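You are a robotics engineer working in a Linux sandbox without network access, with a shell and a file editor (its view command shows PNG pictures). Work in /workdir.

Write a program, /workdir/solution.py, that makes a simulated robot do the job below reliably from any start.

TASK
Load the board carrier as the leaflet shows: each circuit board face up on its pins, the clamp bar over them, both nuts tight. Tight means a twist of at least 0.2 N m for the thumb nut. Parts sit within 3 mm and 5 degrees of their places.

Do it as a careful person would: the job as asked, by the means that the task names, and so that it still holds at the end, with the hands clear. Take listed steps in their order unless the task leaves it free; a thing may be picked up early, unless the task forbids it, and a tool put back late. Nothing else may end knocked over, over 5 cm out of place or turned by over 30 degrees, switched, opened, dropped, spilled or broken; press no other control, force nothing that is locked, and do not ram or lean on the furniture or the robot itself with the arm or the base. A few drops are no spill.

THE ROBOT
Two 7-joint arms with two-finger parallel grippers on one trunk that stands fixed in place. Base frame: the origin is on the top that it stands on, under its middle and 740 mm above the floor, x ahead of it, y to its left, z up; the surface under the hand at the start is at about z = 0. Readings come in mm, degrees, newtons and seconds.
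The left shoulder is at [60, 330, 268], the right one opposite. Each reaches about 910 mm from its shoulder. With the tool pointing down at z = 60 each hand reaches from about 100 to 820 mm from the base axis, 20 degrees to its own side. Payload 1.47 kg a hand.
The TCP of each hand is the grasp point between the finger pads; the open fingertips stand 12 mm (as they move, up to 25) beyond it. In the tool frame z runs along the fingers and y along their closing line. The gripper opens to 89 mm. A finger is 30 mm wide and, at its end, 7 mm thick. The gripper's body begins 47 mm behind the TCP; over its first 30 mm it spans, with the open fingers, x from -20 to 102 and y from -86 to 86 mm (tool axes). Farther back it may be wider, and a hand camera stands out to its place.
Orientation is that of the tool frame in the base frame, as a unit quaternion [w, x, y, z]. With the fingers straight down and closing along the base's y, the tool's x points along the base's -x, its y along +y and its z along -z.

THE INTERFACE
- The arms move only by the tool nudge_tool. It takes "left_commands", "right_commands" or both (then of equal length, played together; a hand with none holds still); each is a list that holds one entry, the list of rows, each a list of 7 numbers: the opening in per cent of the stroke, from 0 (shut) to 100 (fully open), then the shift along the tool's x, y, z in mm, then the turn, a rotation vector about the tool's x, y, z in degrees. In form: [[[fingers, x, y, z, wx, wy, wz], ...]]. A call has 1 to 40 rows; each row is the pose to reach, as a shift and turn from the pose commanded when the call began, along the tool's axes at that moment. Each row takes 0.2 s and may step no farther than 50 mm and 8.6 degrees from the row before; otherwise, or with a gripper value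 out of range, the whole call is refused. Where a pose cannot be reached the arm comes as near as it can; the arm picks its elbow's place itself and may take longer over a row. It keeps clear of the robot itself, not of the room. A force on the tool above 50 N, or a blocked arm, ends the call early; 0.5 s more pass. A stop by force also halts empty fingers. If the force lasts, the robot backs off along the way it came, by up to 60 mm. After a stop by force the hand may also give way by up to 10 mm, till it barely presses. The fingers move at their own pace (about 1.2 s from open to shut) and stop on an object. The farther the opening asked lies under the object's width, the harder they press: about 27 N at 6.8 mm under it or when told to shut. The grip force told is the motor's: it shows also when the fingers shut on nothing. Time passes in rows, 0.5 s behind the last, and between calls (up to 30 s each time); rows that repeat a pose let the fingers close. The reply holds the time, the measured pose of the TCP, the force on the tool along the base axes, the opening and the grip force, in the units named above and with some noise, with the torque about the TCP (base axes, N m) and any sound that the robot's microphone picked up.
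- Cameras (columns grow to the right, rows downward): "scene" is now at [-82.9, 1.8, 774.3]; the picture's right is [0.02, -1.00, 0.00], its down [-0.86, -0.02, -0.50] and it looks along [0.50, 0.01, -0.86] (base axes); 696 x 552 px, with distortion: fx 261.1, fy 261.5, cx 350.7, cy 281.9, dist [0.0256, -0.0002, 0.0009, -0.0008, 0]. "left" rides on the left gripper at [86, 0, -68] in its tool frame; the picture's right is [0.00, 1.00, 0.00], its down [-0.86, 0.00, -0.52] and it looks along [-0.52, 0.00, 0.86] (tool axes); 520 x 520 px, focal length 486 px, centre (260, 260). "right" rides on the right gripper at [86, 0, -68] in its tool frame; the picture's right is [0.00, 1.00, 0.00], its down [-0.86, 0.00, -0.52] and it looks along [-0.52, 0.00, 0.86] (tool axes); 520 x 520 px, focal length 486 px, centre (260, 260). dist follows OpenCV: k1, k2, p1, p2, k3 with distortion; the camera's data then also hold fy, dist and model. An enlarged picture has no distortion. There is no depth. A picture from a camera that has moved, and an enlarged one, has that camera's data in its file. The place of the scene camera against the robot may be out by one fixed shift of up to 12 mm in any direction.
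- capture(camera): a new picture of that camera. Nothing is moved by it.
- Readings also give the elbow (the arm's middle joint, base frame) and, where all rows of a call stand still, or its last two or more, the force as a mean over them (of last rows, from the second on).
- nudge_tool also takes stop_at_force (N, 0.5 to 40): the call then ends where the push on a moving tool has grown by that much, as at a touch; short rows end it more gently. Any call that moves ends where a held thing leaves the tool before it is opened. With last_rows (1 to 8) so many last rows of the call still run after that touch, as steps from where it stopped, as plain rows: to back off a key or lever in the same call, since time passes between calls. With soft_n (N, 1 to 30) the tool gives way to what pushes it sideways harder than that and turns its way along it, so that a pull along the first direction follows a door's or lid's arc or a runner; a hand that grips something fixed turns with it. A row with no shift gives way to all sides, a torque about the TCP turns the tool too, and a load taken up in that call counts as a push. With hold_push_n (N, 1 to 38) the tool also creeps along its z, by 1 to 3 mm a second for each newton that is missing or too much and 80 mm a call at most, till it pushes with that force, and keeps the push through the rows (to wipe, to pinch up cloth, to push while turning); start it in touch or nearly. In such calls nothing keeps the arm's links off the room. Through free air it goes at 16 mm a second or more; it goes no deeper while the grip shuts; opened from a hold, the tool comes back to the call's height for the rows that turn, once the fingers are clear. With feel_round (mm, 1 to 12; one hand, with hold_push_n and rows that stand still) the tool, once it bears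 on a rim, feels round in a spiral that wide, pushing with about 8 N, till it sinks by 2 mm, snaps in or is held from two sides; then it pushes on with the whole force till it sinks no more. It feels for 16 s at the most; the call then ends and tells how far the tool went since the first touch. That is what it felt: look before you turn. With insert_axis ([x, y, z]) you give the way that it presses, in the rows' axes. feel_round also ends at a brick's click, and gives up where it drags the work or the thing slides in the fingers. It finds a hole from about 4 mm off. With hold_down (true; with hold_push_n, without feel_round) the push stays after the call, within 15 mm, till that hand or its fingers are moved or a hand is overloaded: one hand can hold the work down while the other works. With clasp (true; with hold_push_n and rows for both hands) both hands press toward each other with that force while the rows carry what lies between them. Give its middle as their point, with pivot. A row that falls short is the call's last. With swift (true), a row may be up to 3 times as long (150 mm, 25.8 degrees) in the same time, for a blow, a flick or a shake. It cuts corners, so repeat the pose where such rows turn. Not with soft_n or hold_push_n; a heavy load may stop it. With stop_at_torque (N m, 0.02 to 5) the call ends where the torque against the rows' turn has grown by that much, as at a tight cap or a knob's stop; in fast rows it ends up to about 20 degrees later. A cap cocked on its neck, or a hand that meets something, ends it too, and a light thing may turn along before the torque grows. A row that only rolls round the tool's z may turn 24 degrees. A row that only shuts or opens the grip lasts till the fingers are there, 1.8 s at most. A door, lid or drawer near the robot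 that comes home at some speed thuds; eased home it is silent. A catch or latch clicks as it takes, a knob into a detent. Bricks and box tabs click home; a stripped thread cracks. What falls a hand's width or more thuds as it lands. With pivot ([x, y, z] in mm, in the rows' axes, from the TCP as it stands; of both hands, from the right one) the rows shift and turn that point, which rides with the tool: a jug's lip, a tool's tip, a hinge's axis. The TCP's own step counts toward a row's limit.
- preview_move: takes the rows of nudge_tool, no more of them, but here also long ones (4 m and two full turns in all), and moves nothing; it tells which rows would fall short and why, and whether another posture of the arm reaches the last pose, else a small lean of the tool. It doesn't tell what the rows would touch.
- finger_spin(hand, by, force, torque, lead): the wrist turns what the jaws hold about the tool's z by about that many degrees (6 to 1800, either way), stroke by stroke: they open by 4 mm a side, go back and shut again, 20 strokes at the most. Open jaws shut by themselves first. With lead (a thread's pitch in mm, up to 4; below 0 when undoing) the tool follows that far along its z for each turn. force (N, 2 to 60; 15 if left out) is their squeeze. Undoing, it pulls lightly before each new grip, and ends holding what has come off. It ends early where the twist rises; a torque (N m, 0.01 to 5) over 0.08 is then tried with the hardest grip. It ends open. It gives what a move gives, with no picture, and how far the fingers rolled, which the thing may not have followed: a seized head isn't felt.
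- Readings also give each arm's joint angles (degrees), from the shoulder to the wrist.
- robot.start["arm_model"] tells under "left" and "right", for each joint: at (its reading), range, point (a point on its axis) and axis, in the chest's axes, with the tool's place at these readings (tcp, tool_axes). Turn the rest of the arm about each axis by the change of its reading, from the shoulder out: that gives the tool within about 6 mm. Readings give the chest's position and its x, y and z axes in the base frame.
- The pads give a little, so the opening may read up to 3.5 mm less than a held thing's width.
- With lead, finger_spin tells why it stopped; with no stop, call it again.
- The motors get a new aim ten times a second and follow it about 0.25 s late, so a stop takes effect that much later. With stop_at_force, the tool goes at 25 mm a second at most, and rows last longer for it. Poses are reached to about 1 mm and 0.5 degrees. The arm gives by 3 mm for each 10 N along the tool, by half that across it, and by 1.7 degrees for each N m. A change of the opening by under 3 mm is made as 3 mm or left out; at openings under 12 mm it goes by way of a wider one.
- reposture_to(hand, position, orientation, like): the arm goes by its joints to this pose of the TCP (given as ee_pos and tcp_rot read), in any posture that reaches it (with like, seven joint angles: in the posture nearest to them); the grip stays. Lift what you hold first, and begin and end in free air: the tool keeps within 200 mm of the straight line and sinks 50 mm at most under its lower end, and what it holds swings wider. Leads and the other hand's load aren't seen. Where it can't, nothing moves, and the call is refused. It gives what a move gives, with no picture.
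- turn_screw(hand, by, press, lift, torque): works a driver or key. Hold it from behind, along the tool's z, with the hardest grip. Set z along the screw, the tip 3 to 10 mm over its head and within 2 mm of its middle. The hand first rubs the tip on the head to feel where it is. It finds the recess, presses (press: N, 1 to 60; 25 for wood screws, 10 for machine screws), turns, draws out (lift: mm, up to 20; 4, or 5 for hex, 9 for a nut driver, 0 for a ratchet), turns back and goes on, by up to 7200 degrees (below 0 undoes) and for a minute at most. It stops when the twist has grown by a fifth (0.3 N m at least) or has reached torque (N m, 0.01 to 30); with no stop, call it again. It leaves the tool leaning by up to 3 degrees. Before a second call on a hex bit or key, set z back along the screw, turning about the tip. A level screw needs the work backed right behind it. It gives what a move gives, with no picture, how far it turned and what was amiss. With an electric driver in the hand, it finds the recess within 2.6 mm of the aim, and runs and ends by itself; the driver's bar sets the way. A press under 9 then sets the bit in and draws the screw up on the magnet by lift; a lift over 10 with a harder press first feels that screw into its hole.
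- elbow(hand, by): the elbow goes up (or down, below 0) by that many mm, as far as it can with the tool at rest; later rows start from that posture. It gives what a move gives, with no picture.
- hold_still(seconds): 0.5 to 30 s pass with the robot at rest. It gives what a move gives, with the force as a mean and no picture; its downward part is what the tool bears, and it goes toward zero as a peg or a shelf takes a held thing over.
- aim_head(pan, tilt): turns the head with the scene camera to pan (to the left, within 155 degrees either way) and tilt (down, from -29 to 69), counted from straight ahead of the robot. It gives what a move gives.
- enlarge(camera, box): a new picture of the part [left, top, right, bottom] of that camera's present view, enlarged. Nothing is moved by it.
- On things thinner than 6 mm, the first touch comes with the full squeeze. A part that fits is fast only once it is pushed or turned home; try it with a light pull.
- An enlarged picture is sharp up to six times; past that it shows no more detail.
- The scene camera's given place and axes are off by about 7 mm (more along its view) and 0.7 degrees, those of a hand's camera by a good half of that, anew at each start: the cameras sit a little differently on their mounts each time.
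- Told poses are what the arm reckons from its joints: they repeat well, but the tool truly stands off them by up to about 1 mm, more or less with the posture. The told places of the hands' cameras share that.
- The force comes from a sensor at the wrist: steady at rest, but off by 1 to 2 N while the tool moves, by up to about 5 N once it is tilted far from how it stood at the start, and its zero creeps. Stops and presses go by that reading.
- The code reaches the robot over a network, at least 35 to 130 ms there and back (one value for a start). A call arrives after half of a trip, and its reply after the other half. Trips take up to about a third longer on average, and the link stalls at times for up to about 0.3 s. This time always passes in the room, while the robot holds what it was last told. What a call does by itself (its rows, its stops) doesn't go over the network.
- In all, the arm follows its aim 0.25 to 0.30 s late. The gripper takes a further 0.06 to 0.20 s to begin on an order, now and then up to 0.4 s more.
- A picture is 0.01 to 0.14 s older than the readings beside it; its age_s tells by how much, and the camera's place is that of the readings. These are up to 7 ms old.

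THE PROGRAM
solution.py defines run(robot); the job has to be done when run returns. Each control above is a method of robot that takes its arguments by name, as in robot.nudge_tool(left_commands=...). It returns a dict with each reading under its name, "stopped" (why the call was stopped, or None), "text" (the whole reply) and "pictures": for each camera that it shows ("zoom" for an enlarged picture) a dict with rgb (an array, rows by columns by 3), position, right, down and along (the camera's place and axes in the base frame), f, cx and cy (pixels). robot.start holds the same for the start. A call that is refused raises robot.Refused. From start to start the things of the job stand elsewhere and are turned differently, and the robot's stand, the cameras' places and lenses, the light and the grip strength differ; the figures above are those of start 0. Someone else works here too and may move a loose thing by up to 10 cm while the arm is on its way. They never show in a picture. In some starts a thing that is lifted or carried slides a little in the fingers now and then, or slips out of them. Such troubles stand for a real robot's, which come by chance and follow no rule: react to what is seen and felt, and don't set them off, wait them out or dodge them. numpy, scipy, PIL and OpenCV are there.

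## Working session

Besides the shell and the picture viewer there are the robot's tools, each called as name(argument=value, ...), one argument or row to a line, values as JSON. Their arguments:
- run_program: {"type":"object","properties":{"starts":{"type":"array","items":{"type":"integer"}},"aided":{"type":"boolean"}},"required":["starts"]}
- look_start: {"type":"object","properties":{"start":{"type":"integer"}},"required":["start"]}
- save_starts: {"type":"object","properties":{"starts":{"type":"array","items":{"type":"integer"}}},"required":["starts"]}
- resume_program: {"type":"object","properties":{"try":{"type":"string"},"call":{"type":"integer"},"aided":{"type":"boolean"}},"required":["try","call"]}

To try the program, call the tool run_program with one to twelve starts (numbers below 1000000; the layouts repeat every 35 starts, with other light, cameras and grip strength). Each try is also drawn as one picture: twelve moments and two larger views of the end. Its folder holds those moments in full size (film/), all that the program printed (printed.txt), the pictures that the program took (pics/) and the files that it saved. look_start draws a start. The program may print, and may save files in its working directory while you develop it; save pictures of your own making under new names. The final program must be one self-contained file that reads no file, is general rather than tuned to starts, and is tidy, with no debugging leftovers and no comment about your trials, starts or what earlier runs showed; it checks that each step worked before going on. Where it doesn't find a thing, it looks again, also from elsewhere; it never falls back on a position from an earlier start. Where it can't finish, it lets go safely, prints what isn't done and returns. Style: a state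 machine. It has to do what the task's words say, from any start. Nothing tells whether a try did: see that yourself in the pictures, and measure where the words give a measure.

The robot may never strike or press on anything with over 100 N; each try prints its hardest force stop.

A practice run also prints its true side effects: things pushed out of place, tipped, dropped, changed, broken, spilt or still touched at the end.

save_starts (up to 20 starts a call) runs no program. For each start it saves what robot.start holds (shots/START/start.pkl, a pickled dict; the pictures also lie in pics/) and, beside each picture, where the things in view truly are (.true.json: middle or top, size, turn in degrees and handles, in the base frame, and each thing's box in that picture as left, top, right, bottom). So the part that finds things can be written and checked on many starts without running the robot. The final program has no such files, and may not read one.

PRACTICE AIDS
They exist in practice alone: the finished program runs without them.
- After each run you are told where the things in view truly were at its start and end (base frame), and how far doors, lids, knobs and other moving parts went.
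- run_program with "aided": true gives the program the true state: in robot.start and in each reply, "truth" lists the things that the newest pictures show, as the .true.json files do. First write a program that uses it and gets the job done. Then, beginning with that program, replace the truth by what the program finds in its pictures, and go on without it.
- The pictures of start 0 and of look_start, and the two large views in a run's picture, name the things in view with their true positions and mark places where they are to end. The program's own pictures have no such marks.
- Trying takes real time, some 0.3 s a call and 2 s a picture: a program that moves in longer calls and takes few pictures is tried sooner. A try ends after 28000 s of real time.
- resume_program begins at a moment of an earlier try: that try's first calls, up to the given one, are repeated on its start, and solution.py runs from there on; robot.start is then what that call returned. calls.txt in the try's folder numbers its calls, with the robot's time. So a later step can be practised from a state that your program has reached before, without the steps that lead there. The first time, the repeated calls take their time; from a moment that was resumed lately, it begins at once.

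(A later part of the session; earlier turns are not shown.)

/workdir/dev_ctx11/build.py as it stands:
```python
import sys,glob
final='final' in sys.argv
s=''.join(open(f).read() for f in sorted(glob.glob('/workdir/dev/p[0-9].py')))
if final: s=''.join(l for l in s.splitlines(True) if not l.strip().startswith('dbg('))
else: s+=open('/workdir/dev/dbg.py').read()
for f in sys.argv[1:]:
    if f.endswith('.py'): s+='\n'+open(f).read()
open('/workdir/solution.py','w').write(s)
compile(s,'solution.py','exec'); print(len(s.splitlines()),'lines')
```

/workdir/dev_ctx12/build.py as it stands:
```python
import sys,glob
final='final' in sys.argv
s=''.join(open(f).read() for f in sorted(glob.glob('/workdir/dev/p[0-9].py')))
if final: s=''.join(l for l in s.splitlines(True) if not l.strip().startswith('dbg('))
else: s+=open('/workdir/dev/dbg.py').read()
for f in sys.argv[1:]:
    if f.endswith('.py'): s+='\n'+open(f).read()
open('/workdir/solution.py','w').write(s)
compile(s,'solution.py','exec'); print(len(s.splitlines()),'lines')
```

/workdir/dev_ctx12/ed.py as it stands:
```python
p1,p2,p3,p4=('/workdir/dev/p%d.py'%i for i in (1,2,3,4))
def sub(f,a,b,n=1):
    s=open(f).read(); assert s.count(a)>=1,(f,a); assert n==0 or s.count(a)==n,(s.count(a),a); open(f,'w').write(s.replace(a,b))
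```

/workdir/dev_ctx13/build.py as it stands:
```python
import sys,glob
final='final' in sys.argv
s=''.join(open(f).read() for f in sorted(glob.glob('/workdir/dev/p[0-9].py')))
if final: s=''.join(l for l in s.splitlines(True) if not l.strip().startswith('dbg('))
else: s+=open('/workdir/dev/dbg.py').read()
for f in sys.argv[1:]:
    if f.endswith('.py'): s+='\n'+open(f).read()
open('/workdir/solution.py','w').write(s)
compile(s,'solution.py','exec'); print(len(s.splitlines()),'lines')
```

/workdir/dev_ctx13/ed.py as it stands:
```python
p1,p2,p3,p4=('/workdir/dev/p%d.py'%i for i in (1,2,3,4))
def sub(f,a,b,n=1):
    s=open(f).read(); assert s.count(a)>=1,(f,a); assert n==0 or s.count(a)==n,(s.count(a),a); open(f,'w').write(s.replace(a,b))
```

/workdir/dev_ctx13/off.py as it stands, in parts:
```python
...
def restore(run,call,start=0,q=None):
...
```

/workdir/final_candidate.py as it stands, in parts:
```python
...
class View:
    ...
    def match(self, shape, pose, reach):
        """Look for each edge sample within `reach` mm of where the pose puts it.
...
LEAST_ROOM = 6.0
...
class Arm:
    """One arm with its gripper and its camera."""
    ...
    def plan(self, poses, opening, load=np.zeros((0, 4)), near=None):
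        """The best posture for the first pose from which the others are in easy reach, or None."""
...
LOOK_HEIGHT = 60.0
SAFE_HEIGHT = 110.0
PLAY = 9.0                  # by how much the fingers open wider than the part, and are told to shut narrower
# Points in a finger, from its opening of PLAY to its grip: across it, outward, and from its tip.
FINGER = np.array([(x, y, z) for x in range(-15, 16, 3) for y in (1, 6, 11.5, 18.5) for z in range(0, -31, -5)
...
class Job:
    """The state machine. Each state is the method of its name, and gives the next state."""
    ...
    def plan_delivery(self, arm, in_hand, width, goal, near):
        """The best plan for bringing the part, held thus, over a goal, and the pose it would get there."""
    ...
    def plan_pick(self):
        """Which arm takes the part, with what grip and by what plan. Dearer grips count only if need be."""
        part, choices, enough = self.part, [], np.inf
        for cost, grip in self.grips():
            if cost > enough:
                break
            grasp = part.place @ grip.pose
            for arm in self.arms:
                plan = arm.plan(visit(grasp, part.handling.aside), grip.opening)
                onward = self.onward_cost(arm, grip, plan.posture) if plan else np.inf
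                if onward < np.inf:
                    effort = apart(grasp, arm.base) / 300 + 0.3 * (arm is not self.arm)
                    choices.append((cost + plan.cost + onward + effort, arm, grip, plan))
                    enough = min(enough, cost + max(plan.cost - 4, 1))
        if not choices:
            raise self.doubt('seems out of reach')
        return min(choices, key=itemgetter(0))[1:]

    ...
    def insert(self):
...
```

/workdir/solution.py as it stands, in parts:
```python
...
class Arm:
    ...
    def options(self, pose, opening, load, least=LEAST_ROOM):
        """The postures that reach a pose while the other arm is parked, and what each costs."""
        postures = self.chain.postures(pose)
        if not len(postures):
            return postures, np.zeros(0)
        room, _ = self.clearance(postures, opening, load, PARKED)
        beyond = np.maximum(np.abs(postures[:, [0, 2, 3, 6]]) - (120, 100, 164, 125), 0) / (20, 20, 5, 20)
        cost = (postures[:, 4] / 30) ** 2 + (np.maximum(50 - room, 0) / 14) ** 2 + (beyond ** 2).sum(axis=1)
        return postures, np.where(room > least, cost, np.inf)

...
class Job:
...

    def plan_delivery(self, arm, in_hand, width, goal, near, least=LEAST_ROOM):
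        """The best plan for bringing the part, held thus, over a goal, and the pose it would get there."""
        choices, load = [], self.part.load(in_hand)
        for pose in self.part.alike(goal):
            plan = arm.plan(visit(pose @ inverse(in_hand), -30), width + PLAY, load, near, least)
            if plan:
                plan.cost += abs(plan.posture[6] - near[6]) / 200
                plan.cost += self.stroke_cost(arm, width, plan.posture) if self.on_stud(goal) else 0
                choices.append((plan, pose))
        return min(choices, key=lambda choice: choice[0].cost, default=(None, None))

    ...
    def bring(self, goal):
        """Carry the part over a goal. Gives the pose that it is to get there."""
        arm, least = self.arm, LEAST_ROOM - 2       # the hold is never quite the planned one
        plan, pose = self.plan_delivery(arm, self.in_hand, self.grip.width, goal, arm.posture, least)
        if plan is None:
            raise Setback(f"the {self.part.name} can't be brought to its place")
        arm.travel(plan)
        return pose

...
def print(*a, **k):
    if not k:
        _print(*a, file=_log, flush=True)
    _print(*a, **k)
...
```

resume_program(
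  try="056_start418",
  call=69,
)

```text
start 418: the program ran to its end; ended at 253 s after 90 calls; force stops 0; side effects: none; picture: runs/058_start418/film.png
truly, at the start (base frame, mm): board carrier middle [222.0, -26.0, 20.0], turned 84.0 degrees; narrow circuit board middle [292.0, 333.0, 16.0], turned -93.0 degrees; large circuit board middle [364.0, -307.0, 16.0], turned -90.0 degrees; small circuit board middle [196.0, 339.0, 16.0], turned -93.0 degrees; square circuit board middle [287.0, 249.0, 16.0], turned -93.0 degrees; square circuit board middle [460.0, -306.0, 16.0], turned 90.0 degrees; narrow circuit board middle [365.0, -391.0, 16.0], turned 90.0 degrees; large circuit board middle [192.0, 255.0, 16.0], turned 87.0 degrees; small circuit board middle [461.0, -390.0, 16.0], turned 90.0 degrees; clamp bar middle [460.0, -44.0, 6.0], turned -90.0 degrees; thumb nut middle [442.0, 329.0, 9.0], turned 91.0 degrees; thumb nut middle [406.0, 39.0, 9.0], turned -21.0 degrees; board rest middle [412.0, -349.0, 8.0], turned -90.0 degrees; leaflet middle [616.0, 53.0, 133.0], turned -94.0 degrees; board rest middle [242.0, 294.0, 8.0], turned -93.0 degrees
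truly, at the end (base frame, mm): board carrier middle [222.0, -26.0, 20.0], turned 84.0 degrees; narrow circuit board middle [167.0, -130.0, 22.0], turned 84.0 degrees; large circuit board middle [175.0, -60.0, 22.0], turned 84.0 degrees; small circuit board middle [192.0, 9.0, 22.0], turned 84.0 degrees; square circuit board middle [287.0, 249.0, 16.0], turned -93.0 degrees; square circuit board middle [460.0, -306.0, 16.0], turned 90.0 degrees; narrow circuit board middle [365.0, -391.0, 16.0], turned 90.0 degrees; large circuit board middle [192.0, 255.0, 16.0], turned 87.0 degrees; small circuit board middle [461.0, -390.0, 16.0], turned 90.0 degrees; clamp bar middle [460.0, -44.0, 6.0], turned -90.0 degrees; thumb nut middle [442.0, 329.0, 9.0], turned 91.0 degrees; thumb nut middle [406.0, 39.0, 9.0], turned -21.0 degrees
grasp: the right hand fell short: None
grasp: the right hand fell short: None
grasp: the right hand fell short: None
grasp: the right hand fell short: None
grasp: the right hand fell short: None
grasp: the right hand fell short: None
grasp: the right hand fell short: None
grasp: the right hand fell short: None
grasp: the right hand fell short: None
Not done: the square board on pad 4 isn't in place; the square board on pad 5 isn't in place; the narrow board on pad 6 isn't in place; the large board on pad 7 isn't in place; the small board on pad 8 isn't in place; the clamp bar isn't in place; the first nut isn't in place; the second nut isn't in place
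```

```bash
cd /workdir && cp final_candidate.py solution.py; sed -n 1,22p runs/058_start418/log.txt | cut -c1-190; echo ...; grep -n "pick\|fell short" runs/058_start418/log.txt | cut -c1-150; tail -42 runs/058_start418/log.txt | head -36 | cut -c1-190
```

```text
RESUMED 114.8 114.0
STATE APPROACH small board on pad 3 t=114 call 0
   pick [(16.6, 'right', (-90, 0, -8), 1.2)]
   grip 43.0 -> 42.8 0.0 F [-0.8 -0.2  0.2] 
   go left [493. 254. 478.] q [ 70.   0. -60.  75.   0. 105.   0.] dq 36.1 err [-0.07 -0.23 -0.57  0.   -0.   -0.25] 
   go right [188. 340.  94.] q [80. 51. -1. 63.  1. 66. 82.] dq 0.3 err [-0.54  0.03  0.31 -0.19 -0.02  0.06] 
   move [187.5 339.5  93.7] err [-0.14 -0.3  -0.21 -0.07 -0.02  0.06] F [-0.6 -0.2  0.1] T [ 0.04 -0.09  0.  ] o 42.8  
   cands v001_right [('small', 196, 339, 16, 1, 1.0, 1.0)]
   fit small v001_right [195.89 338.76  16.6 ] yaw -93.22 tilt 0.00 score 1.00 seen 1.00
STATE GRASP small board on pad 3 t=122 call 5
   move [187.9 339.2  57.7] err [-0.4   0.29 27.3  -0.11  0.   -0.01] F [-0.7 -0.2 -0.2] T [ 0.04 -0.1   0.  ] o 42.8  ["right hand out of reach, approached as far as the arm can: row 1 (row
grasp: the right hand fell short: None
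STATE RECOVER small board on pad 3 t=123 call 6
   move [187.5 339.5 110. ] err [ 0.   0.  -0.5  0.  -0.   0. ] F [-0.3 -0.3 -0.2] T [ 0.04 -0.05 -0.01] o 42.8  
STATE APPROACH small board on pad 3 t=124 call 7
   pick [(21.1, 'right', (-90, 0, -8), 1.2)]
   grip 43.0 -> 42.8 0.1 F [-0.5 -0.3 -0.2] 
   go right [188. 339.  94.] q [80. 51. -1. 63.  1. 66. 82.] dq 0.5 err [ 0.36 -0.1  -0.7  -0.11  0.   -0.  ] 
   move [187.8 339.2  93.7] err [ 0.36  0.08  0.7  -0.11  0.   -0.  ] F [-0.5  0.   0.2] T [ 0.   -0.07  0.  ] o 42.8  
   cands v002_right [('small', 196, 339, 16, 1, 1.0, 1.0)]
   fit small v002_right [195.63 338.8   16.6 ] yaw -93.24 tilt 0.00 score 1.00 seen 1.00
STATE GRASP small board on pad 3 t=128 call 11
...
3:   pick [(16.6, 'right', (-90, 0, -8), 1.2)]
12:grasp: the right hand fell short: None
16:   pick [(21.1, 'right', (-90, 0, -8), 1.2)]
24:grasp: the right hand fell short: None
28:   pick [(26.2, 'right', (-90, 0, -8), 1.2)]
36:grasp: the right hand fell short: None
46:   pick [(31.3, 'right', (-90, 0, -8), 1.2)]
54:grasp: the right hand fell short: None
58:   pick [(36.2, 'right', (-90, 0, -8), 1.2)]
66:grasp: the right hand fell short: None
70:   pick [(41.2, 'right', (-90, 0, -8), 1.2)]
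78:grasp: the right hand fell short: None
88:   pick [(46.3, 'right', (-90, 0, -8), 1.2)]
96:grasp: the right hand fell short: None
100:   pick [(51.2, 'right', (-90, 0, -8), 1.2)]
108:grasp: the right hand fell short: None
112:   pick [(56.1, 'right', (-90, 0, -8), 1.2)]
120:grasp: the right hand fell short: None
130:   pick [(61.3, 'right', (-90, 0, -8), 1.2)]
   move [187.6 339.4 110. ] err [ 0.4  -0.2  -0.9  -0.   -0.    0.11] F [-0.6 -0.1  0.1] T [ 0.03 -0.09 -0.01] o 42.8  
STATE SURVEY small board on pad 3 t=206 call 65
   go right [ 493. -254.  478.] q [ 70.   0. -60.  75.   0. 105.   0.] dq 7.2 err [ 0.   -1.19 -0.05 -0.02  0.22  0.25] 
   fit carrier v020_scene [221.73 -25.86  11.08] yaw 84.19 tilt 0.05 score 1.00 seen 1.00
STATE LOCATE small board on pad 3 t=209 call 70
   found [('bar', 461, -43, 90, 1.0), ('lar', 191, 255, 87, 1.0), ('lar', 450, -307, 90, 0.83), ('nar', 366, -392, 90, 1.0), ('nut', 406, 39, 0, 1.0), ('nut', 442, 330, 0, 1.0), ('sma', 462,
STATE CHOOSE small board on pad 3 t=209 call 70
STATE APPROACH small board on pad 3 t=209 call 70
   pick [(61.3, 'right', (-90, 0, -8), 1.2)]
   grip 43.0 -> 42.8 0.0 F [-0.2 -0.3 -0.1] 
   go right [188. 340.  94.] q [80. 51. -1. 63.  1. 66. 82.] dq 0.3 err [ 0.82 -0.02 -0.3  -0.06  0.2   0.16] 
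   move [187.6 339.5  93.7] err [ 0.92 -0.03  0.3  -0.06  0.2   0.16] F [ 0.  -0.7 -0.3] T [ 0.1  -0.01 -0.01] o 42.8  
   cands v022_right [('small', 196, 339, 16, 1, 1.0, 1.0)]
   fit small v022_right [195.8  338.54  16.6 ] yaw -93.26 tilt 0.00 score 1.00 seen 1.00
STATE GRASP small board on pad 3 t=227 call 74
   move [187.8 339.   57.7] err [ 0.29  0.01  0.   -0.11  0.23  0.06] F [-0.5 -0.2 -0.1] T [ 0.05 -0.09 -0.01] o 42.5  
   move [187.8 339.   33.7] err [-0.11  0.21  0.3  -0.11  0.23  0.06] F [-0.2 -0.7 -0.3] T [ 0.12 -0.03  0.  ] o 42.8  
   fit between v023_right [195.45 338.64  16.4 ] yaw -93.28 tilt 0.48 score 0.99 seen 1.00
   bite 7.260273307322873
   grip 25.0 -> 34.1 20.3 F [ 0.  -0.6 -0.3] 
   move [187.8 339.   47.7] err [ 0.19 -0.19 -0.1  -0.11  0.23  0.06] F [-0.2 -0.6  0.1] T [ 0.09 -0.02 -0.01] o 34.1  
   move [187.8 339.   95.7] err [-0.21 -0.29 -0.1  -0.11  0.23  0.06] F [-0.4 -0.4  0. ] T [ 0.07 -0.06 -0.01] o 34.1  
STATE CARRY small board on pad 3 t=236 call 80
   go right [230.   4. 100.] q [  76.   -6.  -13.  147.   -2.   39. -110.] dq 5.9 err [ 0.15 -0.19 -0.21  0.01  0.    0.1 ] 
   move [230.2   4.3  99.9] err [-0.06  0.12  0.32  0.01  0.    0.21] F [-0.8 -0.4 -0.4] T [ 0.07 -0.11 -0.01] o 34.1  
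STATE INSERT small board on pad 3 t=242 call 82
   fit held v024_right [223.02   4.71  83.2 ] yaw 83.89 tilt 1.16 score 1.00 seen 0.78
   slid [-0.47 -1.05  0.4  -0.24 -1.14 -0.09]
   fit carrier v024_right [222.25 -25.97  11.12] yaw 84.14 tilt 0.03 score 0.93 seen 0.35
   move [199.8   8.3  52.2] err [-0.57  0.01 -0.47 -0.09  0.17  0.01] F [-0.3 -0.5 -0.2] T [ 0.08 -0.04 -0.01] o 34.1  
   move [199.8   8.3  37.2] err [ 0.73  0.01  3.93 -0.09  0.17  0.01] F [-0.3 -1.   0.7] T [ 0.12 -0.06 -0.01] o 34.1 stopped in row 10 (right hand): the force on the tool changed by as mu 
   height 1.4492194658525754
   grip 43.0 -> 42.8 0.1 F [-0.6 -0.8  0.3] 
   move [200.4   9.3 101.1] err [-0.27 -0.42  0.41 -0.09  0.17  0.01] F [-0.4 -0.6 -0.2] T [ 0.1  -0.05 -0.01] o 42.8  
STATE VERIFY small board on pad 3 t=249 call 87
   fit carrier v025_right [222.28 -25.7   10.92] yaw 84.24 tilt 0.14 score 0.92 seen 0.40
```

```bash
cd /workdir && python - <<'EOF'
import sys
sys.path.insert(0,'/workdir/dev')
from ed import *
sub(p4, '''goal, near, least=LEAST_ROOM):''', '''goal, near, least=LOWERING_ROOM):''')
sub(p4, '''        arm, least = self.arm, LEAST_ROOM - 2       # the hold is never quite the planned one
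''', '''        arm, least = self.arm, LOWERING_ROOM - 2    # the hold is never quite the planned one
''')
sub(p4, '''SAFE_HEIGHT = 110.0
''', '''SAFE_HEIGHT = 110.0
LOWERING_ROOM = 3.5         # the least room that is planned for where a part is lowered by feel
''')
EOF
python dev/build.py && python dev/t_418.py 2>&1 | grep -v pick | head -6 | cut -c1-200; cat > dev/t_margin.py <<'EOF'
import sys,re,glob,os; sys.path.insert(0,'/workdir/dev')
os.environ['OMP_NUM_THREADS']='1'; os.environ['OPENBLAS_NUM_THREADS']='1'
from off import *
from multiprocessing import Pool
runs={}
for R in sorted(glob.glob('/workdir/runs/0[345]*_start*')):
    try: L=open(R+'/log.txt').read()
    except Exception: continue
    if 'RESUMED' in L or 'STATE SURVEY' not in L or 'WIND second nut' not in L or 'APPROACH narrow board on pad 1' not in L: continue
    runs[int(R.split('start')[-1])%35]=R
def pick(run,call,least,low):
    job=restore(run,call); job.tried=[]
    d=list(Arm.plan.__defaults__); d[-1]=least; Arm.plan.__defaults__=tuple(d)
    Job.plan_delivery.__defaults__=(low,)
    try:
        a,g,p=job.plan_pick(); return a.side[0],g.way,g.width,round(p.cost,1)
    except Setback: return None
def one(k):
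    R=runs[k]; run=R.split('/')[-1]; seen=set(); out=[]
    for l in open(R+'/log.txt'):
        m=re.match(r'STATE APPROACH (.*) t=\d+ call (\d+)',l)
        if not m or m[1] in seen: continue
        seen.add(m[1]); c=int(m[2])
        old,new=pick(run,c,6,6),pick(run,c,6,3.5)
        if old!=new: out.append((m[1],'changed',old,new))
        if new is None or new[3]>4.5: out.append((m[1],'tight',new,'at 12:',pick(run,c,12,5.5)))
    return k,run,out
if __name__=='__main__':
    with Pool(2) as P:
        for r in P.imap(one,sorted(runs)):
            if r[2]: print(r,flush=True)
EOF
timeout 560 python dev/t_margin.py 2>&1 | tail -30 | cut -c1-330; cp final_candidate.py solution.py
```

```text
1977 lines
056_start418 small board on pad 3 0 0 right (-90, 0, 0) 34 4.8 0.2s
056_start418 small board on pad 3 -1 0 right (-90, 0, 0) 34 4.8 0.1s
056_start418 small board on pad 3 -3 0 right (-90, 0, -8) 34 7.6 0.5s
056_start418 small board on pad 3 -6 0 right (-90, 0, -8) 34 7.6 0.5s
056_start418 small board on pad 3 -3 -3 right (-90, 0, -8) 34 8.9 0.8s
056_start418 small board on pad 3 -6 -4 right (270, 0, 0) 0 6.1 1.5s
(3, '042_start248', [('narrow board on pad 6', 'tight', ('l', (90, 0, 0), 34, 9.5), 'at 12:', ('l', (90, 0, 16), 34, 4.6))])
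(5, '050_start320', [('second nut', 'tight', ('r', (180, -15, 0), 26, 4.7), 'at 12:', ('l', (180, -28, 0), 26, 5.3))])
(7, '051_start357', [('small board on pad 3', 'tight', ('l', (90, 0, 0), 34, 4.8), 'at 12:', ('l', (90, 0, 0), 34, 4.8))])
(9, '050_start324', [('small board on pad 8', 'changed', ('r', (180, 0, 0), 50, 0.0), ('r', (-90, 0, 0), 34, 3.0))])
(10, '050_start325', [('large board on pad 7', 'tight', ('l', (90, 0, 0), 50, 7.3), 'at 12:', ('l', (90, 0, 0), 50, 7.3))])
(16, '051_start366', [('small board on pad 3', 'tight', ('r', (-90, 0, 0), 34, 5.8), 'at 12:', ('r', (-90, 0, 0), 34, 5.8))])
(17, '042_start262', [('small board on pad 3', 'tight', ('r', (-90, 0, 0), 34, 5.7), 'at 12:', ('r', (-90, 0, 0), 34, 5.7))])
(18, '050_start333', [('square board on pad 4', 'tight', ('l', (90, 0, 0), 50, 4.8), 'at 12:', ('l', (90, 0, 0), 50, 4.8))])
(26, '050_start341', [('small board on pad 8', 'changed', ('r', (180, 0, 0), 50, 0.0), ('r', (90, 0, 0), 34, 0.0))])
(28, '042_start273', [('small board on pad 3', 'tight', ('l', (-90, 0, 0), 34, 5.0), 'at 12:', ('l', (-90, 0, 0), 34, 5.0))])
(32, '051_start382', [('first nut', 'tight', ('r', (180, -15, 0), 26, 5.2), 'at 12:', ('l', (0, 55, -8), 0, 3.1))])
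(33, '042_start278', [('narrow board on pad 1', 'tight', ('l', (-90, 0, 0), 34, 6.3), 'at 12:', ('l', (-90, 0, 0), 34, 6.3)), ('small board on pad 3', 'tight', ('r', (-90, 0, 0), 34, 4.6), 'at 12:', ('r', (-90, 0, 0), 34, 4.6))])
```

```bash
cd /workdir && python - <<'EOF'
import sys
sys.path.insert(0,'/workdir/dev')
from ed import *
sub(p3, '''np.where(room > least, cost, np.inf)''', '''np.where(room > least, cost + 12 * (room < LEAST_ROOM), np.inf)''')
sub(p4, '''cost + max(plan.cost - 4, 1))''', '''cost + max(plan.cost - 4, onward - 4, 1))''')
s=open('/workdir/dev/t_margin.py').read()
a=s.index('def pick('); b=s.index("if __name__")
s=s[:a]+'''def one(k):
    R=runs[k]; run=R.split('/')[-1]; seen=set(); out=[]
    L=open(R+'/log.txt').read()
    for name,c,side,way in re.findall(r"STATE APPROACH (.*) t=\\d+ call (\\d+)\\n +pick \\[\\([-\\d.]+, '(\\w+)', (\\(.*?\\))",L):
        if name in seen: continue
        seen.add(name); job=restore(run,int(c)); job.tried=[]
        try: a,g,p=job.plan_pick(); new=(a.side,str(g.way))
        except Setback: new=None
        if new!=(side,way): out.append((name,side,way,'->',new))
    return k,run,out
'''+s[b:]
open('/workdir/dev/t_margin.py','w').write(s)
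EOF
python dev/build.py && python dev/t_418.py 2>&1 | grep -v pick | head -4 | cut -c1-200; timeout 500 python dev/t_margin.py 2>&1 | tail -30 | cut -c1-330; cp final_candidate.py solution.py
```

```text
1977 lines
056_start418 small board on pad 3 0 0 right (-90, 0, 0) 34 4.8 0.2s
056_start418 small board on pad 3 -1 0 right (-90, 0, 0) 34 4.8 0.3s
056_start418 small board on pad 3 -3 0 right (-90, 0, -8) 34 7.6 0.5s
056_start418 small board on pad 3 -6 0 right (-90, 0, -8) 34 7.6 0.5s
```

```bash
cd /workdir && python dev/build.py final && python dev/lint.py; awk 'length>120' solution.py | wc -l; python -c "import solution"; rm -rf dev_ctx13; cp -r dev dev_ctx13; cp solution.py final_candidate2.py; diff final_candidate.py solution.py | grep -c '^[<>]'
```

```text
1874 lines
unused local outline camera
False 1874
0
50
```

run_program(
  starts=[453,488,423,429,446,425,452,430,436,438,420,421],
)

```text
start 453: the program ran to its end; ended at 627 s after 380 calls; force stops 0; side effects: none; picture: runs/059_start453/film.png
truly, at the start (base frame, mm): board carrier middle [222.0, -26.0, 20.0], turned 84.0 degrees; narrow circuit board middle [292.0, 333.0, 16.0], turned -93.0 degrees; large circuit board middle [364.0, -307.0, 16.0], turned -90.0 degrees; small circuit board middle [196.0, 339.0, 16.0], turned -93.0 degrees; square circuit board middle [287.0, 249.0, 16.0], turned -93.0 degrees; square circuit board middle [460.0, -306.0, 16.0], turned 90.0 degrees; narrow circuit board middle [365.0, -391.0, 16.0], turned 90.0 degrees; large circuit board middle [192.0, 255.0, 16.0], turned 87.0 degrees; small circuit board middle [461.0, -390.0, 16.0], turned 90.0 degrees; clamp bar middle [460.0, -44.0, 6.0], turned -90.0 degrees; thumb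 nut middle [442.0, 329.0, 9.0], turned 91.0 degrees; thumb nut middle [406.0, 39.0, 9.0], turned -21.0 degrees; board rest middle [412.0, -349.0, 8.0], turned -90.0 degrees; leaflet middle [616.0, 53.0, 133.0], turned -94.0 degrees; board rest middle [242.0, 294.0, 8.0], turned -93.0 degrees
truly, at the end (base frame, mm): board carrier middle [222.0, -26.0, 20.0], turned 84.0 degrees; narrow circuit board middle [167.0, -130.0, 22.0], turned 84.0 degrees; large circuit board middle [174.0, -60.0, 22.0], turned 84.0 degrees; small circuit board middle [192.0, 9.0, 22.0], turned 84.0 degrees; square circuit board middle [200.0, 78.0, 22.0], turned 84.0 degrees; square circuit board middle [244.0, -129.0, 22.0], turned -96.0 degrees; narrow circuit board middle [262.0, -61.0, 22.0], turned -96.0 degrees; large circuit board middle [270.0, 9.0, 22.0], turned -96.0 degrees; small circuit board middle [266.0, 79.0, 22.0], turned -96.0 degrees; clamp bar middle [222.0, -25.0, 29.0], turned -96.0 degrees; thumb nut middle [237.0, 120.0, 43.0], turned 92.0 degrees; thumb nut middle [207.0, -171.0, 44.0], turned 52.0 degrees
The carrier is loaded; the nuts took 0.44 and 0.40 N m.

start 488: the program ran to its end; ended at 616 s after 371 calls; force stops 0; side effects: none; picture: runs/059_start488/film.png
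truly, at the start (base frame, mm): board carrier middle [222.0, -26.0, 20.0], turned 84.0 degrees; narrow circuit board middle [292.0, 333.0, 16.0], turned -93.0 degrees; large circuit board middle [364.0, -307.0, 16.0], turned -90.0 degrees; small circuit board middle [196.0, 339.0, 16.0], turned -93.0 degrees; square circuit board middle [287.0, 249.0, 16.0], turned -93.0 degrees; square circuit board middle [460.0, -306.0, 16.0], turned 90.0 degrees; narrow circuit board middle [365.0, -391.0, 16.0], turned 90.0 degrees; large circuit board middle [192.0, 255.0, 16.0], turned 87.0 degrees; small circuit board middle [461.0, -390.0, 16.0], turned 90.0 degrees; clamp bar middle [460.0, -44.0, 6.0], turned -90.0 degrees; thumb nut middle [442.0, 329.0, 9.0], turned 91.0 degrees; thumb nut middle [406.0, 39.0, 9.0], turned -21.0 degrees; leaflet middle [616.0, 53.0, 133.0], turned -94.0 degrees; board rest middle [412.0, -349.0, 8.0], turned -90.0 degrees; board rest middle [242.0, 294.0, 8.0], turned -93.0 degrees
truly, at the end (base frame, mm): board carrier middle [222.0, -26.0, 20.0], turned 84.0 degrees; narrow circuit board middle [167.0, -130.0, 22.0], turned 84.0 degrees; large circuit board middle [174.0, -61.0, 22.0], turned 84.0 degrees; small circuit board middle [192.0, 8.0, 22.0], turned 84.0 degrees; square circuit board middle [199.0, 78.0, 22.0], turned 84.0 degrees; square circuit board middle [244.0, -130.0, 22.0], turned -96.0 degrees; narrow circuit board middle [262.0, -62.0, 22.0], turned -96.0 degrees; large circuit board middle [269.0, 8.0, 22.0], turned -96.0 degrees; small circuit board middle [266.0, 79.0, 22.0], turned -96.0 degrees; clamp bar middle [222.0, -26.0, 29.0], turned -96.0 degrees; thumb nut middle [237.0, 119.0, 43.0], turned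 87.0 degrees; thumb nut middle [207.0, -171.0, 44.0], turned 52.0 degrees
The carrier is loaded; the nuts took 0.38 and 0.36 N m.

start 423: the program ran to its end; ended at 623 s after 382 calls; force stops 0; side effects: none; picture: runs/059_start423/film.png
truly, at the start (base frame, mm): board carrier middle [273.0, -31.0, 20.0], turned -97.0 degrees; narrow circuit board middle [459.0, 322.0, 16.0], turned -84.0 degrees; large circuit board middle [203.0, -283.0, 16.0], turned -105.0 degrees; small circuit board middle [364.0, 312.0, 16.0], turned -84.0 degrees; square circuit board middle [468.0, 239.0, 16.0], turned -84.0 degrees; square circuit board middle [296.0, -308.0, 16.0], turned 75.0 degrees; narrow circuit board middle [181.0, -364.0, 16.0], turned 75.0 degrees; large circuit board middle [373.0, 228.0, 16.0], turned 96.0 degrees; small circuit board middle [273.0, -389.0, 16.0], turned 75.0 degrees; clamp bar middle [461.0, -122.0, 6.0], turned -94.0 degrees; thumb nut middle [513.0, 81.0, 9.0], turned -126.0 degrees; thumb nut middle [527.0, -342.0, 9.0], turned 161.0 degrees; leaflet middle [669.0, -37.0, 133.0], turned -90.0 degrees; board rest middle [416.0, 275.0, 8.0], turned -84.0 degrees; board rest middle [238.0, -336.0, 8.0], turned -105.0 degrees
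truly, at the end (base frame, mm): board carrier middle [273.0, -31.0, 20.0], turned -97.0 degrees; narrow circuit board middle [330.0, 72.0, 22.0], turned -97.0 degrees; large circuit board middle [322.0, 2.0, 22.0], turned -97.0 degrees; small circuit board middle [303.0, -66.0, 22.0], turned -97.0 degrees; square circuit board middle [294.0, -135.0, 22.0], turned -97.0 degrees; square circuit board middle [252.0, 73.0, 22.0], turned 83.0 degrees; narrow circuit board middle [233.0, 5.0, 22.0], turned 83.0 degrees; large circuit board middle [225.0, -64.0, 22.0], turned 83.0 degrees; small circuit board middle [228.0, -135.0, 22.0], turned 83.0 degrees; clamp bar middle [274.0, -30.0, 29.0], turned -97.0 degrees; thumb nut middle [290.0, 114.0, 43.0], turned -7.0 degrees; thumb nut middle [256.0, -176.0, 43.0], turned -108.0 degrees
grasp: the left hand fell short: None
The carrier is loaded; the nuts took 0.46 and 0.41 N m.

start 429: the program ran to its end; ended at 1342 s after 680 calls; force stops 0; side effects: none; picture: runs/059_start429/film.png
truly, at the start (base frame, mm): board carrier middle [244.0, -58.0, 20.0], turned 170.0 degrees; narrow circuit board middle [347.0, 340.0, 16.0], turned -63.0 degrees; large circuit board middle [368.0, -267.0, 16.0], turned -90.0 degrees; small circuit board middle [262.0, 297.0, 16.0], turned -63.0 degrees; square circuit board middle [385.0, 265.0, 16.0], turned -63.0 degrees; square circuit board middle [464.0, -266.0, 16.0], turned 90.0 degrees; narrow circuit board middle [369.0, -351.0, 16.0], turned 90.0 degrees; large circuit board middle [299.0, 222.0, 16.0], turned 117.0 degrees; small circuit board middle [465.0, -350.0, 16.0], turned 90.0 degrees; clamp bar middle [514.0, 25.0, 6.0], turned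 -94.0 degrees; thumb nut middle [252.0, 123.0, 9.0], turned 137.0 degrees; thumb nut middle [267.0, -335.0, 9.0], turned -133.0 degrees; board rest middle [417.0, -309.0, 8.0], turned -90.0 degrees; board rest middle [323.0, 281.0, 8.0], turned -63.0 degrees; leaflet middle [669.0, -42.0, 133.0], turned -90.0 degrees
truly, at the end (base frame, mm): board carrier middle [244.0, -58.0, 20.0], turned 170.0 degrees; narrow circuit board middle [344.0, -120.0, 22.0], turned 170.0 degrees; large circuit board middle [275.0, -108.0, 22.0], turned 170.0 degrees; small circuit board middle [208.0, -86.0, 22.0], turned 170.0 degrees; square circuit board middle [139.0, -74.0, 22.0], turned 170.0 degrees; square circuit board middle [349.0, -43.0, 22.0], turned -10.0 degrees; narrow circuit board middle [281.0, -20.0, 22.0], turned -10.0 degrees; large circuit board middle [213.0, -9.0, 22.0], turned -9.0 degrees; small circuit board middle [142.0, -8.0, 22.0], turned -10.0 degrees; clamp bar middle [244.0, -59.0, 29.0], turned 170.0 degrees; thumb nut middle [244.0, -57.0, 44.0], turned -13.0 degrees; thumb nut middle [388.0, -83.0, 46.0], turned 27.0 degrees
carry: the right arm was stopped: stopped (right hand): the held thing left the tool; the commanded pose is now the measured one
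carry: the left arm was stopped: stopped (left hand): the held thing left the tool; the commanded pose is now the measured one
grasp: the large board on pad 7 isn't between the fingers
insert: the large board on pad 7 isn't seen in the hand
Not done: the second nut isn't in place; the first nut isn't tight

start 446: the program ran to its end; ended at 986 s after 594 calls; force stops 0; side effects: none; picture: runs/059_start446/film.png
truly, at the start (base frame, mm): board carrier middle [254.0, -35.0, 20.0], turned -168.0 degrees; narrow circuit board middle [344.0, 242.0, 16.0], turned -101.0 degrees; large circuit board middle [269.0, -229.0, 16.0], turned -97.0 degrees; small circuit board middle [250.0, 260.0, 16.0], turned -101.0 degrees; square circuit board middle [328.0, 159.0, 16.0], turned -101.0 degrees; square circuit board middle [364.0, -240.0, 16.0], turned 83.0 degrees; narrow circuit board middle [259.0, -312.0, 16.0], turned 83.0 degrees; large circuit board middle [234.0, 178.0, 16.0], turned 79.0 degrees; small circuit board middle [355.0, -324.0, 16.0], turned 83.0 degrees; clamp bar middle [490.0, 39.0, 6.0], turned 101.0 degrees; thumb nut middle [475.0, 258.0, 9.0], turned -164.0 degrees; leaflet middle [663.0, 54.0, 133.0], turned -91.0 degrees; board rest middle [289.0, 210.0, 8.0], turned -101.0 degrees; board rest middle [312.0, -276.0, 8.0], turned -97.0 degrees
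truly, at the end (base frame, mm): board carrier middle [253.0, -37.0, 20.0], turned -168.0 degrees; narrow circuit board middle [369.0, -56.0, 22.0], turned -168.0 degrees; large circuit board middle [301.0, -71.0, 22.0], turned -168.0 degrees; small circuit board middle [230.0, -76.0, 22.0], turned -168.0 degrees; square circuit board middle [161.0, -91.0, 22.0], turned -168.0 degrees; square circuit board middle [344.0, 17.0, 22.0], turned 13.0 degrees; narrow circuit board middle [274.0, 13.0, 22.0], turned 12.0 degrees; large circuit board middle [205.0, -2.0, 22.0], turned 12.0 degrees; small circuit board middle [139.0, -28.0, 22.0], turned 13.0 degrees; clamp bar middle [253.0, -37.0, 29.0], turned -168.0 degrees; thumb nut middle [395.0, -5.0, 44.0], turned -104.0 degrees; thumb nut middle [110.0, -68.0, 43.0], turned -170.0 degrees
insert: the second nut doesn't find its stud
The carrier is loaded; the nuts took 0.44 and 0.32 N m.

start 425: the program ran to its end; ended at 794 s after 474 calls; force stops 0; side effects: none; picture: runs/059_start425/film.png
truly, at the start (base frame, mm): board carrier middle [212.0, 84.0, 20.0], turned 88.0 degrees; narrow circuit board middle [486.0, 409.0, 16.0], turned -99.0 degrees; large circuit board middle [320.0, -187.0, 16.0], turned -82.0 degrees; small circuit board middle [392.0, 423.0, 16.0], turned -99.0 degrees; square circuit board middle [474.0, 326.0, 16.0], turned -99.0 degrees; square circuit board middle [416.0, -173.0, 16.0], turned 98.0 degrees; narrow circuit board middle [332.0, -270.0, 16.0], turned 98.0 degrees; large circuit board middle [379.0, 340.0, 16.0], turned 81.0 degrees; small circuit board middle [427.0, -256.0, 16.0], turned 98.0 degrees; clamp bar middle [420.0, 81.0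, 6.0], turned -114.0 degrees; thumb nut middle [158.0, 346.0, 9.0], turned -32.0 degrees; thumb nut middle [228.0, -154.0, 9.0], turned 15.0 degrees; board rest middle [374.0, -221.0, 8.0], turned -82.0 degrees; leaflet middle [625.0, 45.0, 133.0], turned -87.0 degrees; board rest middle [433.0, 374.0, 8.0], turned -99.0 degrees
truly, at the end (base frame, mm): board carrier middle [212.0, 84.0, 20.0], turned 88.0 degrees; narrow circuit board middle [165.0, -24.0, 22.0], turned 88.0 degrees; large circuit board middle [167.0, 46.0, 22.0], turned 88.0 degrees; small circuit board middle [180.0, 115.0, 22.0], turned 88.0 degrees; square circuit board middle [182.0, 186.0, 22.0], turned 88.0 degrees; square circuit board middle [242.0, -18.0, 22.0], turned -92.0 degrees; narrow circuit board middle [255.0, 51.0, 22.0], turned -92.0 degrees; large circuit board middle [257.0, 121.0, 22.0], turned -92.0 degrees; small circuit board middle [248.0, 192.0, 22.0], turned -92.0 degrees; clamp bar middle [212.0, 83.0, 29.0], turned -92.0 degrees; thumb nut middle [217.0, 229.0, 43.0], turned 43.0 degrees; thumb nut middle [207.0, -62.0, 43.0], turned 107.0 degrees
The carrier is loaded; the nuts took 0.37 and 0.39 N m.

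start 452: the program ran to its end; ended at 659 s after 394 calls; force stops 0; side effects: none; picture: runs/059_start452/film.png
truly, at the start (base frame, mm): board carrier middle [216.0, 25.0, 20.0], turned -110.0 degrees; narrow circuit board middle [367.0, 357.0, 16.0], turned -87.0 degrees; large circuit board middle [321.0, -248.0, 16.0], turned -114.0 degrees; small circuit board middle [271.0, 352.0, 16.0], turned -87.0 degrees; square circuit board middle [372.0, 273.0, 16.0], turned -87.0 degrees; square circuit board middle [408.0, -287.0, 16.0], turned 66.0 degrees; narrow circuit board middle [287.0, -325.0, 16.0], turned 66.0 degrees; large circuit board middle [276.0, 268.0, 16.0], turned 93.0 degrees; small circuit board middle [374.0, -363.0, 16.0], turned 66.0 degrees; clamp bar middle [501.0, -40.0, 6.0], turned 89.0 degrees; thumb nut middle [157.0, 350.0, 9.0], turned 0.0 degrees; thumb nut middle [393.0, -62.0, 9.0], turned 14.0 degrees; leaflet middle [645.0, -29.0, 133.0], turned -89.0 degrees; board rest middle [348.0, -306.0, 8.0], turned -114.0 degrees; board rest middle [322.0, 312.0, 8.0], turned -87.0 degrees
truly, at the end (base frame, mm): board carrier middle [216.0, 25.0, 20.0], turned -110.0 degrees; narrow circuit board middle [295.0, 111.0, 22.0], turned -111.0 degrees; large circuit board middle [271.0, 46.0, 22.0], turned -110.0 degrees; small circuit board middle [236.0, -16.0, 22.0], turned -110.0 degrees; square circuit board middle [212.0, -82.0, 22.0], turned -111.0 degrees; square circuit board middle [220.0, 131.0, 22.0], turned 70.0 degrees; narrow circuit board middle [186.0, 69.0, 22.0], turned 70.0 degrees; large circuit board middle [161.0, 3.0, 22.0], turned 70.0 degrees; small circuit board middle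 [148.0, -66.0, 22.0], turned 70.0 degrees; clamp bar middle [216.0, 25.0, 29.0], turned 70.0 degrees; thumb nut middle [267.0, 162.0, 43.0], turned 155.0 degrees; thumb nut middle [165.0, -112.0, 43.0], turned -5.0 degrees
The carrier is loaded; the nuts took 0.48 and 0.37 N m.

start 430: the program ran to its end; ended at 688 s after 433 calls; force stops 0; side effects: none; picture: runs/059_start430/film.png
truly, at the start (base frame, mm): board carrier middle [272.0, 141.0, 20.0], turned -3.0 degrees; narrow circuit board middle [363.0, 507.0, 16.0], turned -89.0 degrees; large circuit board middle [195.0, -75.0, 16.0], turned -108.0 degrees; square circuit board middle [365.0, 423.0, 16.0], turned -89.0 degrees; square circuit board middle [287.0, -105.0, 16.0], turned 72.0 degrees; narrow circuit board middle [170.0, -155.0, 16.0], turned 72.0 degrees; small circuit board middle [261.0, -185.0, 16.0], turned 72.0 degrees; clamp bar middle [490.0, 176.0, 6.0], turned -91.0 degrees; thumb nut middle [312.0, 327.0, 9.0], turned -113.0 degrees; thumb nut middle [460.0, -52.0, 9.0], turned 143.0 degrees; board rest middle [316.0, 463.0, 8.0], turned -89.0 degrees; leaflet middle [634.0, 203.0, 133.0], turned -87.0 degrees; board rest middle [228.0, -130.0, 8.0], turned -108.0 degrees
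truly, at the end (base frame, mm): board carrier middle [272.0, 141.0, 20.0], turned -3.0 degrees; narrow circuit board middle [165.0, 191.0, 22.0], turned -3.0 degrees; large circuit board middle [235.0, 187.0, 22.0], turned -3.0 degrees; small circuit board middle [305.0, 172.0, 22.0], turned -3.0 degrees; square circuit board middle [374.0, 168.0, 22.0], turned -3.0 degrees; square circuit board middle [169.0, 114.0, 22.0], turned 177.0 degrees; narrow circuit board middle [238.0, 98.0, 22.0], turned 176.0 degrees; large circuit board middle [308.0, 95.0, 22.0], turned 177.0 degrees; small circuit board middle [379.0, 102.0, 22.0], turned 176.0 degrees; clamp bar middle [271.0, 141.0, 29.0], turned 177.0 degrees; thumb nut middle [126.0, 149.0, 44.0], turned -9.0 degrees; thumb nut middle [417.0, 132.0, 43.0], turned -161.0 degrees; leaflet middle [634.0, 203.0, 133.0], turned -87.0 degrees
The carrier is loaded; the nuts took 0.35 and 0.49 N m.

start 436: the program ran to its end; ended at 703 s after 414 calls; force stops 0; side effects: none; picture: runs/059_start436/film.png
truly, at the start (base frame, mm): board carrier middle [245.0, -29.0, 20.0], turned 86.0 degrees; narrow circuit board middle [284.0, 342.0, 16.0], turned -72.0 degrees; large circuit board middle [321.0, -257.0, 16.0], turned -93.0 degrees; small circuit board middle [193.0, 313.0, 16.0], turned -72.0 degrees; square circuit board middle [310.0, 262.0, 16.0], turned -72.0 degrees; square circuit board middle [417.0, -262.0, 16.0], turned 87.0 degrees; narrow circuit board middle [317.0, -341.0, 16.0], turned 87.0 degrees; large circuit board middle [218.0, 233.0, 16.0], turned 108.0 degrees; small circuit board middle [413.0, -346.0, 16.0], turned 87.0 degrees; clamp bar middle [467.0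, 19.0, 6.0], turned -90.0 degrees; thumb nut middle [624.0, 269.0, 9.0], turned -138.0 degrees; thumb nut middle [544.0, -264.0, 9.0], turned 18.0 degrees; board rest middle [367.0, -301.0, 8.0], turned -93.0 degrees; leaflet middle [615.0, 19.0, 133.0], turned -88.0 degrees; board rest middle [251.0, 287.0, 8.0], turned -72.0 degrees
truly, at the end (base frame, mm): board carrier middle [245.0, -29.0, 20.0], turned 86.0 degrees; narrow circuit board middle [193.0, -134.0, 22.0], turned 86.0 degrees; large circuit board middle [198.0, -64.0, 22.0], turned 86.0 degrees; small circuit board middle [214.0, 5.0, 22.0], turned 86.0 degrees; square circuit board middle [219.0, 75.0, 22.0], turned 86.0 degrees; square circuit board middle [271.0, -132.0, 22.0], turned -94.0 degrees; narrow circuit board middle [286.0, -63.0, 22.0], turned -94.0 degrees; large circuit board middle [291.0, 7.0, 22.0], turned -94.0 degrees; small circuit board middle [285.0, 78.0, 22.0], turned -94.0 degrees; clamp bar middle [244.0, -28.0, 29.0], turned -94.0 degrees; thumb nut middle [255.0, 117.0, 43.0], turned 170.0 degrees; thumb nut middle [234.0, -174.0, 44.0], turned 39.0 degrees
The carrier is loaded; the nuts took 0.46 and 0.39 N m.

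start 438: the program ran to its end; ended at 712 s after 439 calls; force stops 0; side effects: none; picture: runs/059_start438/film.png
truly, at the start (base frame, mm): board carrier middle [367.0, 111.0, 20.0], turned 80.0 degrees; narrow circuit board middle [331.0, 445.0, 16.0], turned -116.0 degrees; large circuit board middle [312.0, -129.0, 16.0], turned -94.0 degrees; square circuit board middle [295.0, 370.0, 16.0], turned -116.0 degrees; square circuit board middle [408.0, -135.0, 16.0], turned 86.0 degrees; narrow circuit board middle [307.0, -213.0, 16.0], turned 86.0 degrees; small circuit board middle [403.0, -219.0, 16.0], turned 86.0 degrees; clamp bar middle [185.0, 127.0, 6.0], turned -100.0 degrees; thumb nut middle [518.0, 43.0, 9.0], turned -92.0 degrees; thumb nut middle [508.0, -179.0, 9.0], turned -144.0 degrees; leaflet middle [663.0, 134.0, 133.0], turned -89.0 degrees; board rest middle [270.0, 429.0, 8.0], turned -116.0 degrees; board rest middle [357.0, -174.0, 8.0], turned -94.0 degrees
truly, at the end (base frame, mm): board carrier middle [367.0, 111.0, 20.0], turned 80.0 degrees; narrow circuit board middle [304.0, 11.0, 22.0], turned 80.0 degrees; large circuit board middle [316.0, 80.0, 22.0], turned 80.0 degrees; small circuit board middle [340.0, 147.0, 22.0], turned 80.0 degrees; square circuit board middle [352.0, 216.0, 22.0], turned 80.0 degrees; square circuit board middle [382.0, 5.0, 22.0], turned -100.0 degrees; narrow circuit board middle [405.0, 73.0, 22.0], turned -100.0 degrees; large circuit board middle [417.0, 142.0, 22.0], turned -100.0 degrees; small circuit board middle [418.0, 212.0, 22.0], turned -100.0 degrees; clamp bar middle [367.0, 111.0, 29.0], turned -100.0 degrees; thumb nut middle [393.0, 254.0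, 43.0], turned -90.0 degrees; thumb nut middle [341.0, -33.0, 44.0], turned -3.0 degrees; leaflet middle [663.0, 134.0, 133.0], turned -89.0 degrees
carry: the left arm finds no way
grasp: the second nut has been moved
approach: the second nut isn't where it was
The carrier is loaded; the nuts took 0.42 and 0.33 N m.

start 420: the program ran to its end; ended at 706 s after 405 calls; force stops 0; side effects: none; picture: runs/059_start420/film.png
truly, at the start (base frame, mm): board carrier middle [325.0, -30.0, 20.0], turned -81.0 degrees; narrow circuit board middle [352.0, 340.0, 16.0], turned -68.0 degrees; large circuit board middle [384.0, -288.0, 16.0], turned -117.0 degrees; small circuit board middle [263.0, 305.0, 16.0], turned -68.0 degrees; square circuit board middle [383.0, 262.0, 16.0], turned -68.0 degrees; square circuit board middle [469.0, -331.0, 16.0], turned 63.0 degrees; narrow circuit board middle [345.0, -362.0, 16.0], turned 63.0 degrees; large circuit board middle [294.0, 227.0, 16.0], turned 112.0 degrees; small circuit board middle [431.0, -406.0, 16.0], turned 63.0 degrees; clamp bar middle [473.0, -31.0, 6.0], turned -91.0 degrees; thumb nut middle [532.0, 242.0, 9.0], turned 94.0 degrees; thumb nut middle [523.0, -158.0, 9.0], turned -129.0 degrees; board rest middle [323.0, 284.0, 8.0], turned -68.0 degrees; leaflet middle [662.0, -39.0, 133.0], turned -91.0 degrees; board rest middle [407.0, -347.0, 8.0], turned -117.0 degrees
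truly, at the end (base frame, mm): board carrier middle [325.0, -30.0, 20.0], turned -81.0 degrees; narrow circuit board middle [352.0, 85.0, 22.0], turned -81.0 degrees; large circuit board middle [363.0, 16.0, 22.0], turned -81.0 degrees; small circuit board middle [363.0, -55.0, 22.0], turned -81.0 degrees; square circuit board middle [374.0, -124.0, 22.0], turned -81.0 degrees; square circuit board middle [277.0, 65.0, 22.0], turned 99.0 degrees; narrow circuit board middle [277.0, -6.0, 22.0], turned 99.0 degrees; large circuit board middle [288.0, -75.0, 22.0], turned 99.0 degrees; small circuit board middle [310.0, -142.0, 22.0], turned 99.0 degrees; clamp bar middle [326.0, -29.0, 28.0], turned -81.0 degrees; thumb nut middle [302.0, 115.0, 43.0], turned 113.0 degrees; thumb nut middle [348.0, -174.0, 43.0], turned -76.0 degrees
carry: the right arm was stopped: stopped (right hand): the held thing left the tool; the commanded pose is now the measured one
grasp: the right hand fell short: stopped in row 5 (right hand): the held thing left the tool; the commanded pose is now the measured one
The carrier is loaded; the nuts took 0.43 and 0.35 N m.

start 421: the program ran to its end; ended at 659 s after 391 calls; force stops 0; side effects: none; picture: runs/059_start421/film.png
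truly, at the start (base frame, mm): board carrier middle [303.0, -35.0, 20.0], turned 77.0 degrees; narrow circuit board middle [381.0, 338.0, 16.0], turned -86.0 degrees; large circuit board middle [211.0, -280.0, 16.0], turned -91.0 degrees; small circuit board middle [285.0, 331.0, 16.0], turned -86.0 degrees; square circuit board middle [387.0, 254.0, 16.0], turned -86.0 degrees; square circuit board middle [307.0, -283.0, 16.0], turned 89.0 degrees; narrow circuit board middle [209.0, -364.0, 16.0], turned 89.0 degrees; large circuit board middle [291.0, 247.0, 16.0], turned 94.0 degrees; small circuit board middle [305.0, -367.0, 16.0], turned 89.0 degrees; clamp bar middle [463.0, -53.0, 6.0], turned -89.0 degrees; thumb nut middle [516.0, -99.0, 9.0], turned 78.0 degrees; thumb nut middle [498.0, -366.0, 9.0], turned 175.0 degrees; board rest middle [336.0, 293.0, 8.0], turned -86.0 degrees; leaflet middle [668.0, 1.0, 133.0], turned -91.0 degrees; board rest middle [258.0, -323.0, 8.0], turned -91.0 degrees
truly, at the end (base frame, mm): board carrier middle [302.0, -35.0, 20.0], turned 76.0 degrees; narrow circuit board middle [234.0, -131.0, 22.0], turned 76.0 degrees; large circuit board middle [250.0, -63.0, 22.0], turned 76.0 degrees; small circuit board middle [278.0, 3.0, 22.0], turned 76.0 degrees; square circuit board middle [294.0, 71.0, 22.0], turned 76.0 degrees; square circuit board middle [311.0, -141.0, 22.0], turned -104.0 degrees; narrow circuit board middle [338.0, -76.0, 22.0], turned -104.0 degrees; large circuit board middle [355.0, -8.0, 22.0], turned -104.0 degrees; small circuit board middle [360.0, 63.0, 22.0], turned -104.0 degrees; clamp bar middle [302.0, -35.0, 29.0], turned -104.0 degrees; thumb nut middle [337.0, 107.0, 43.0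], turned 161.0 degrees; thumb nut middle [268.0, -177.0, 43.0], turned -45.0 degrees
approach: the first nut isn't where it was
The carrier is loaded; the nuts took 0.42 and 0.40 N m.
```

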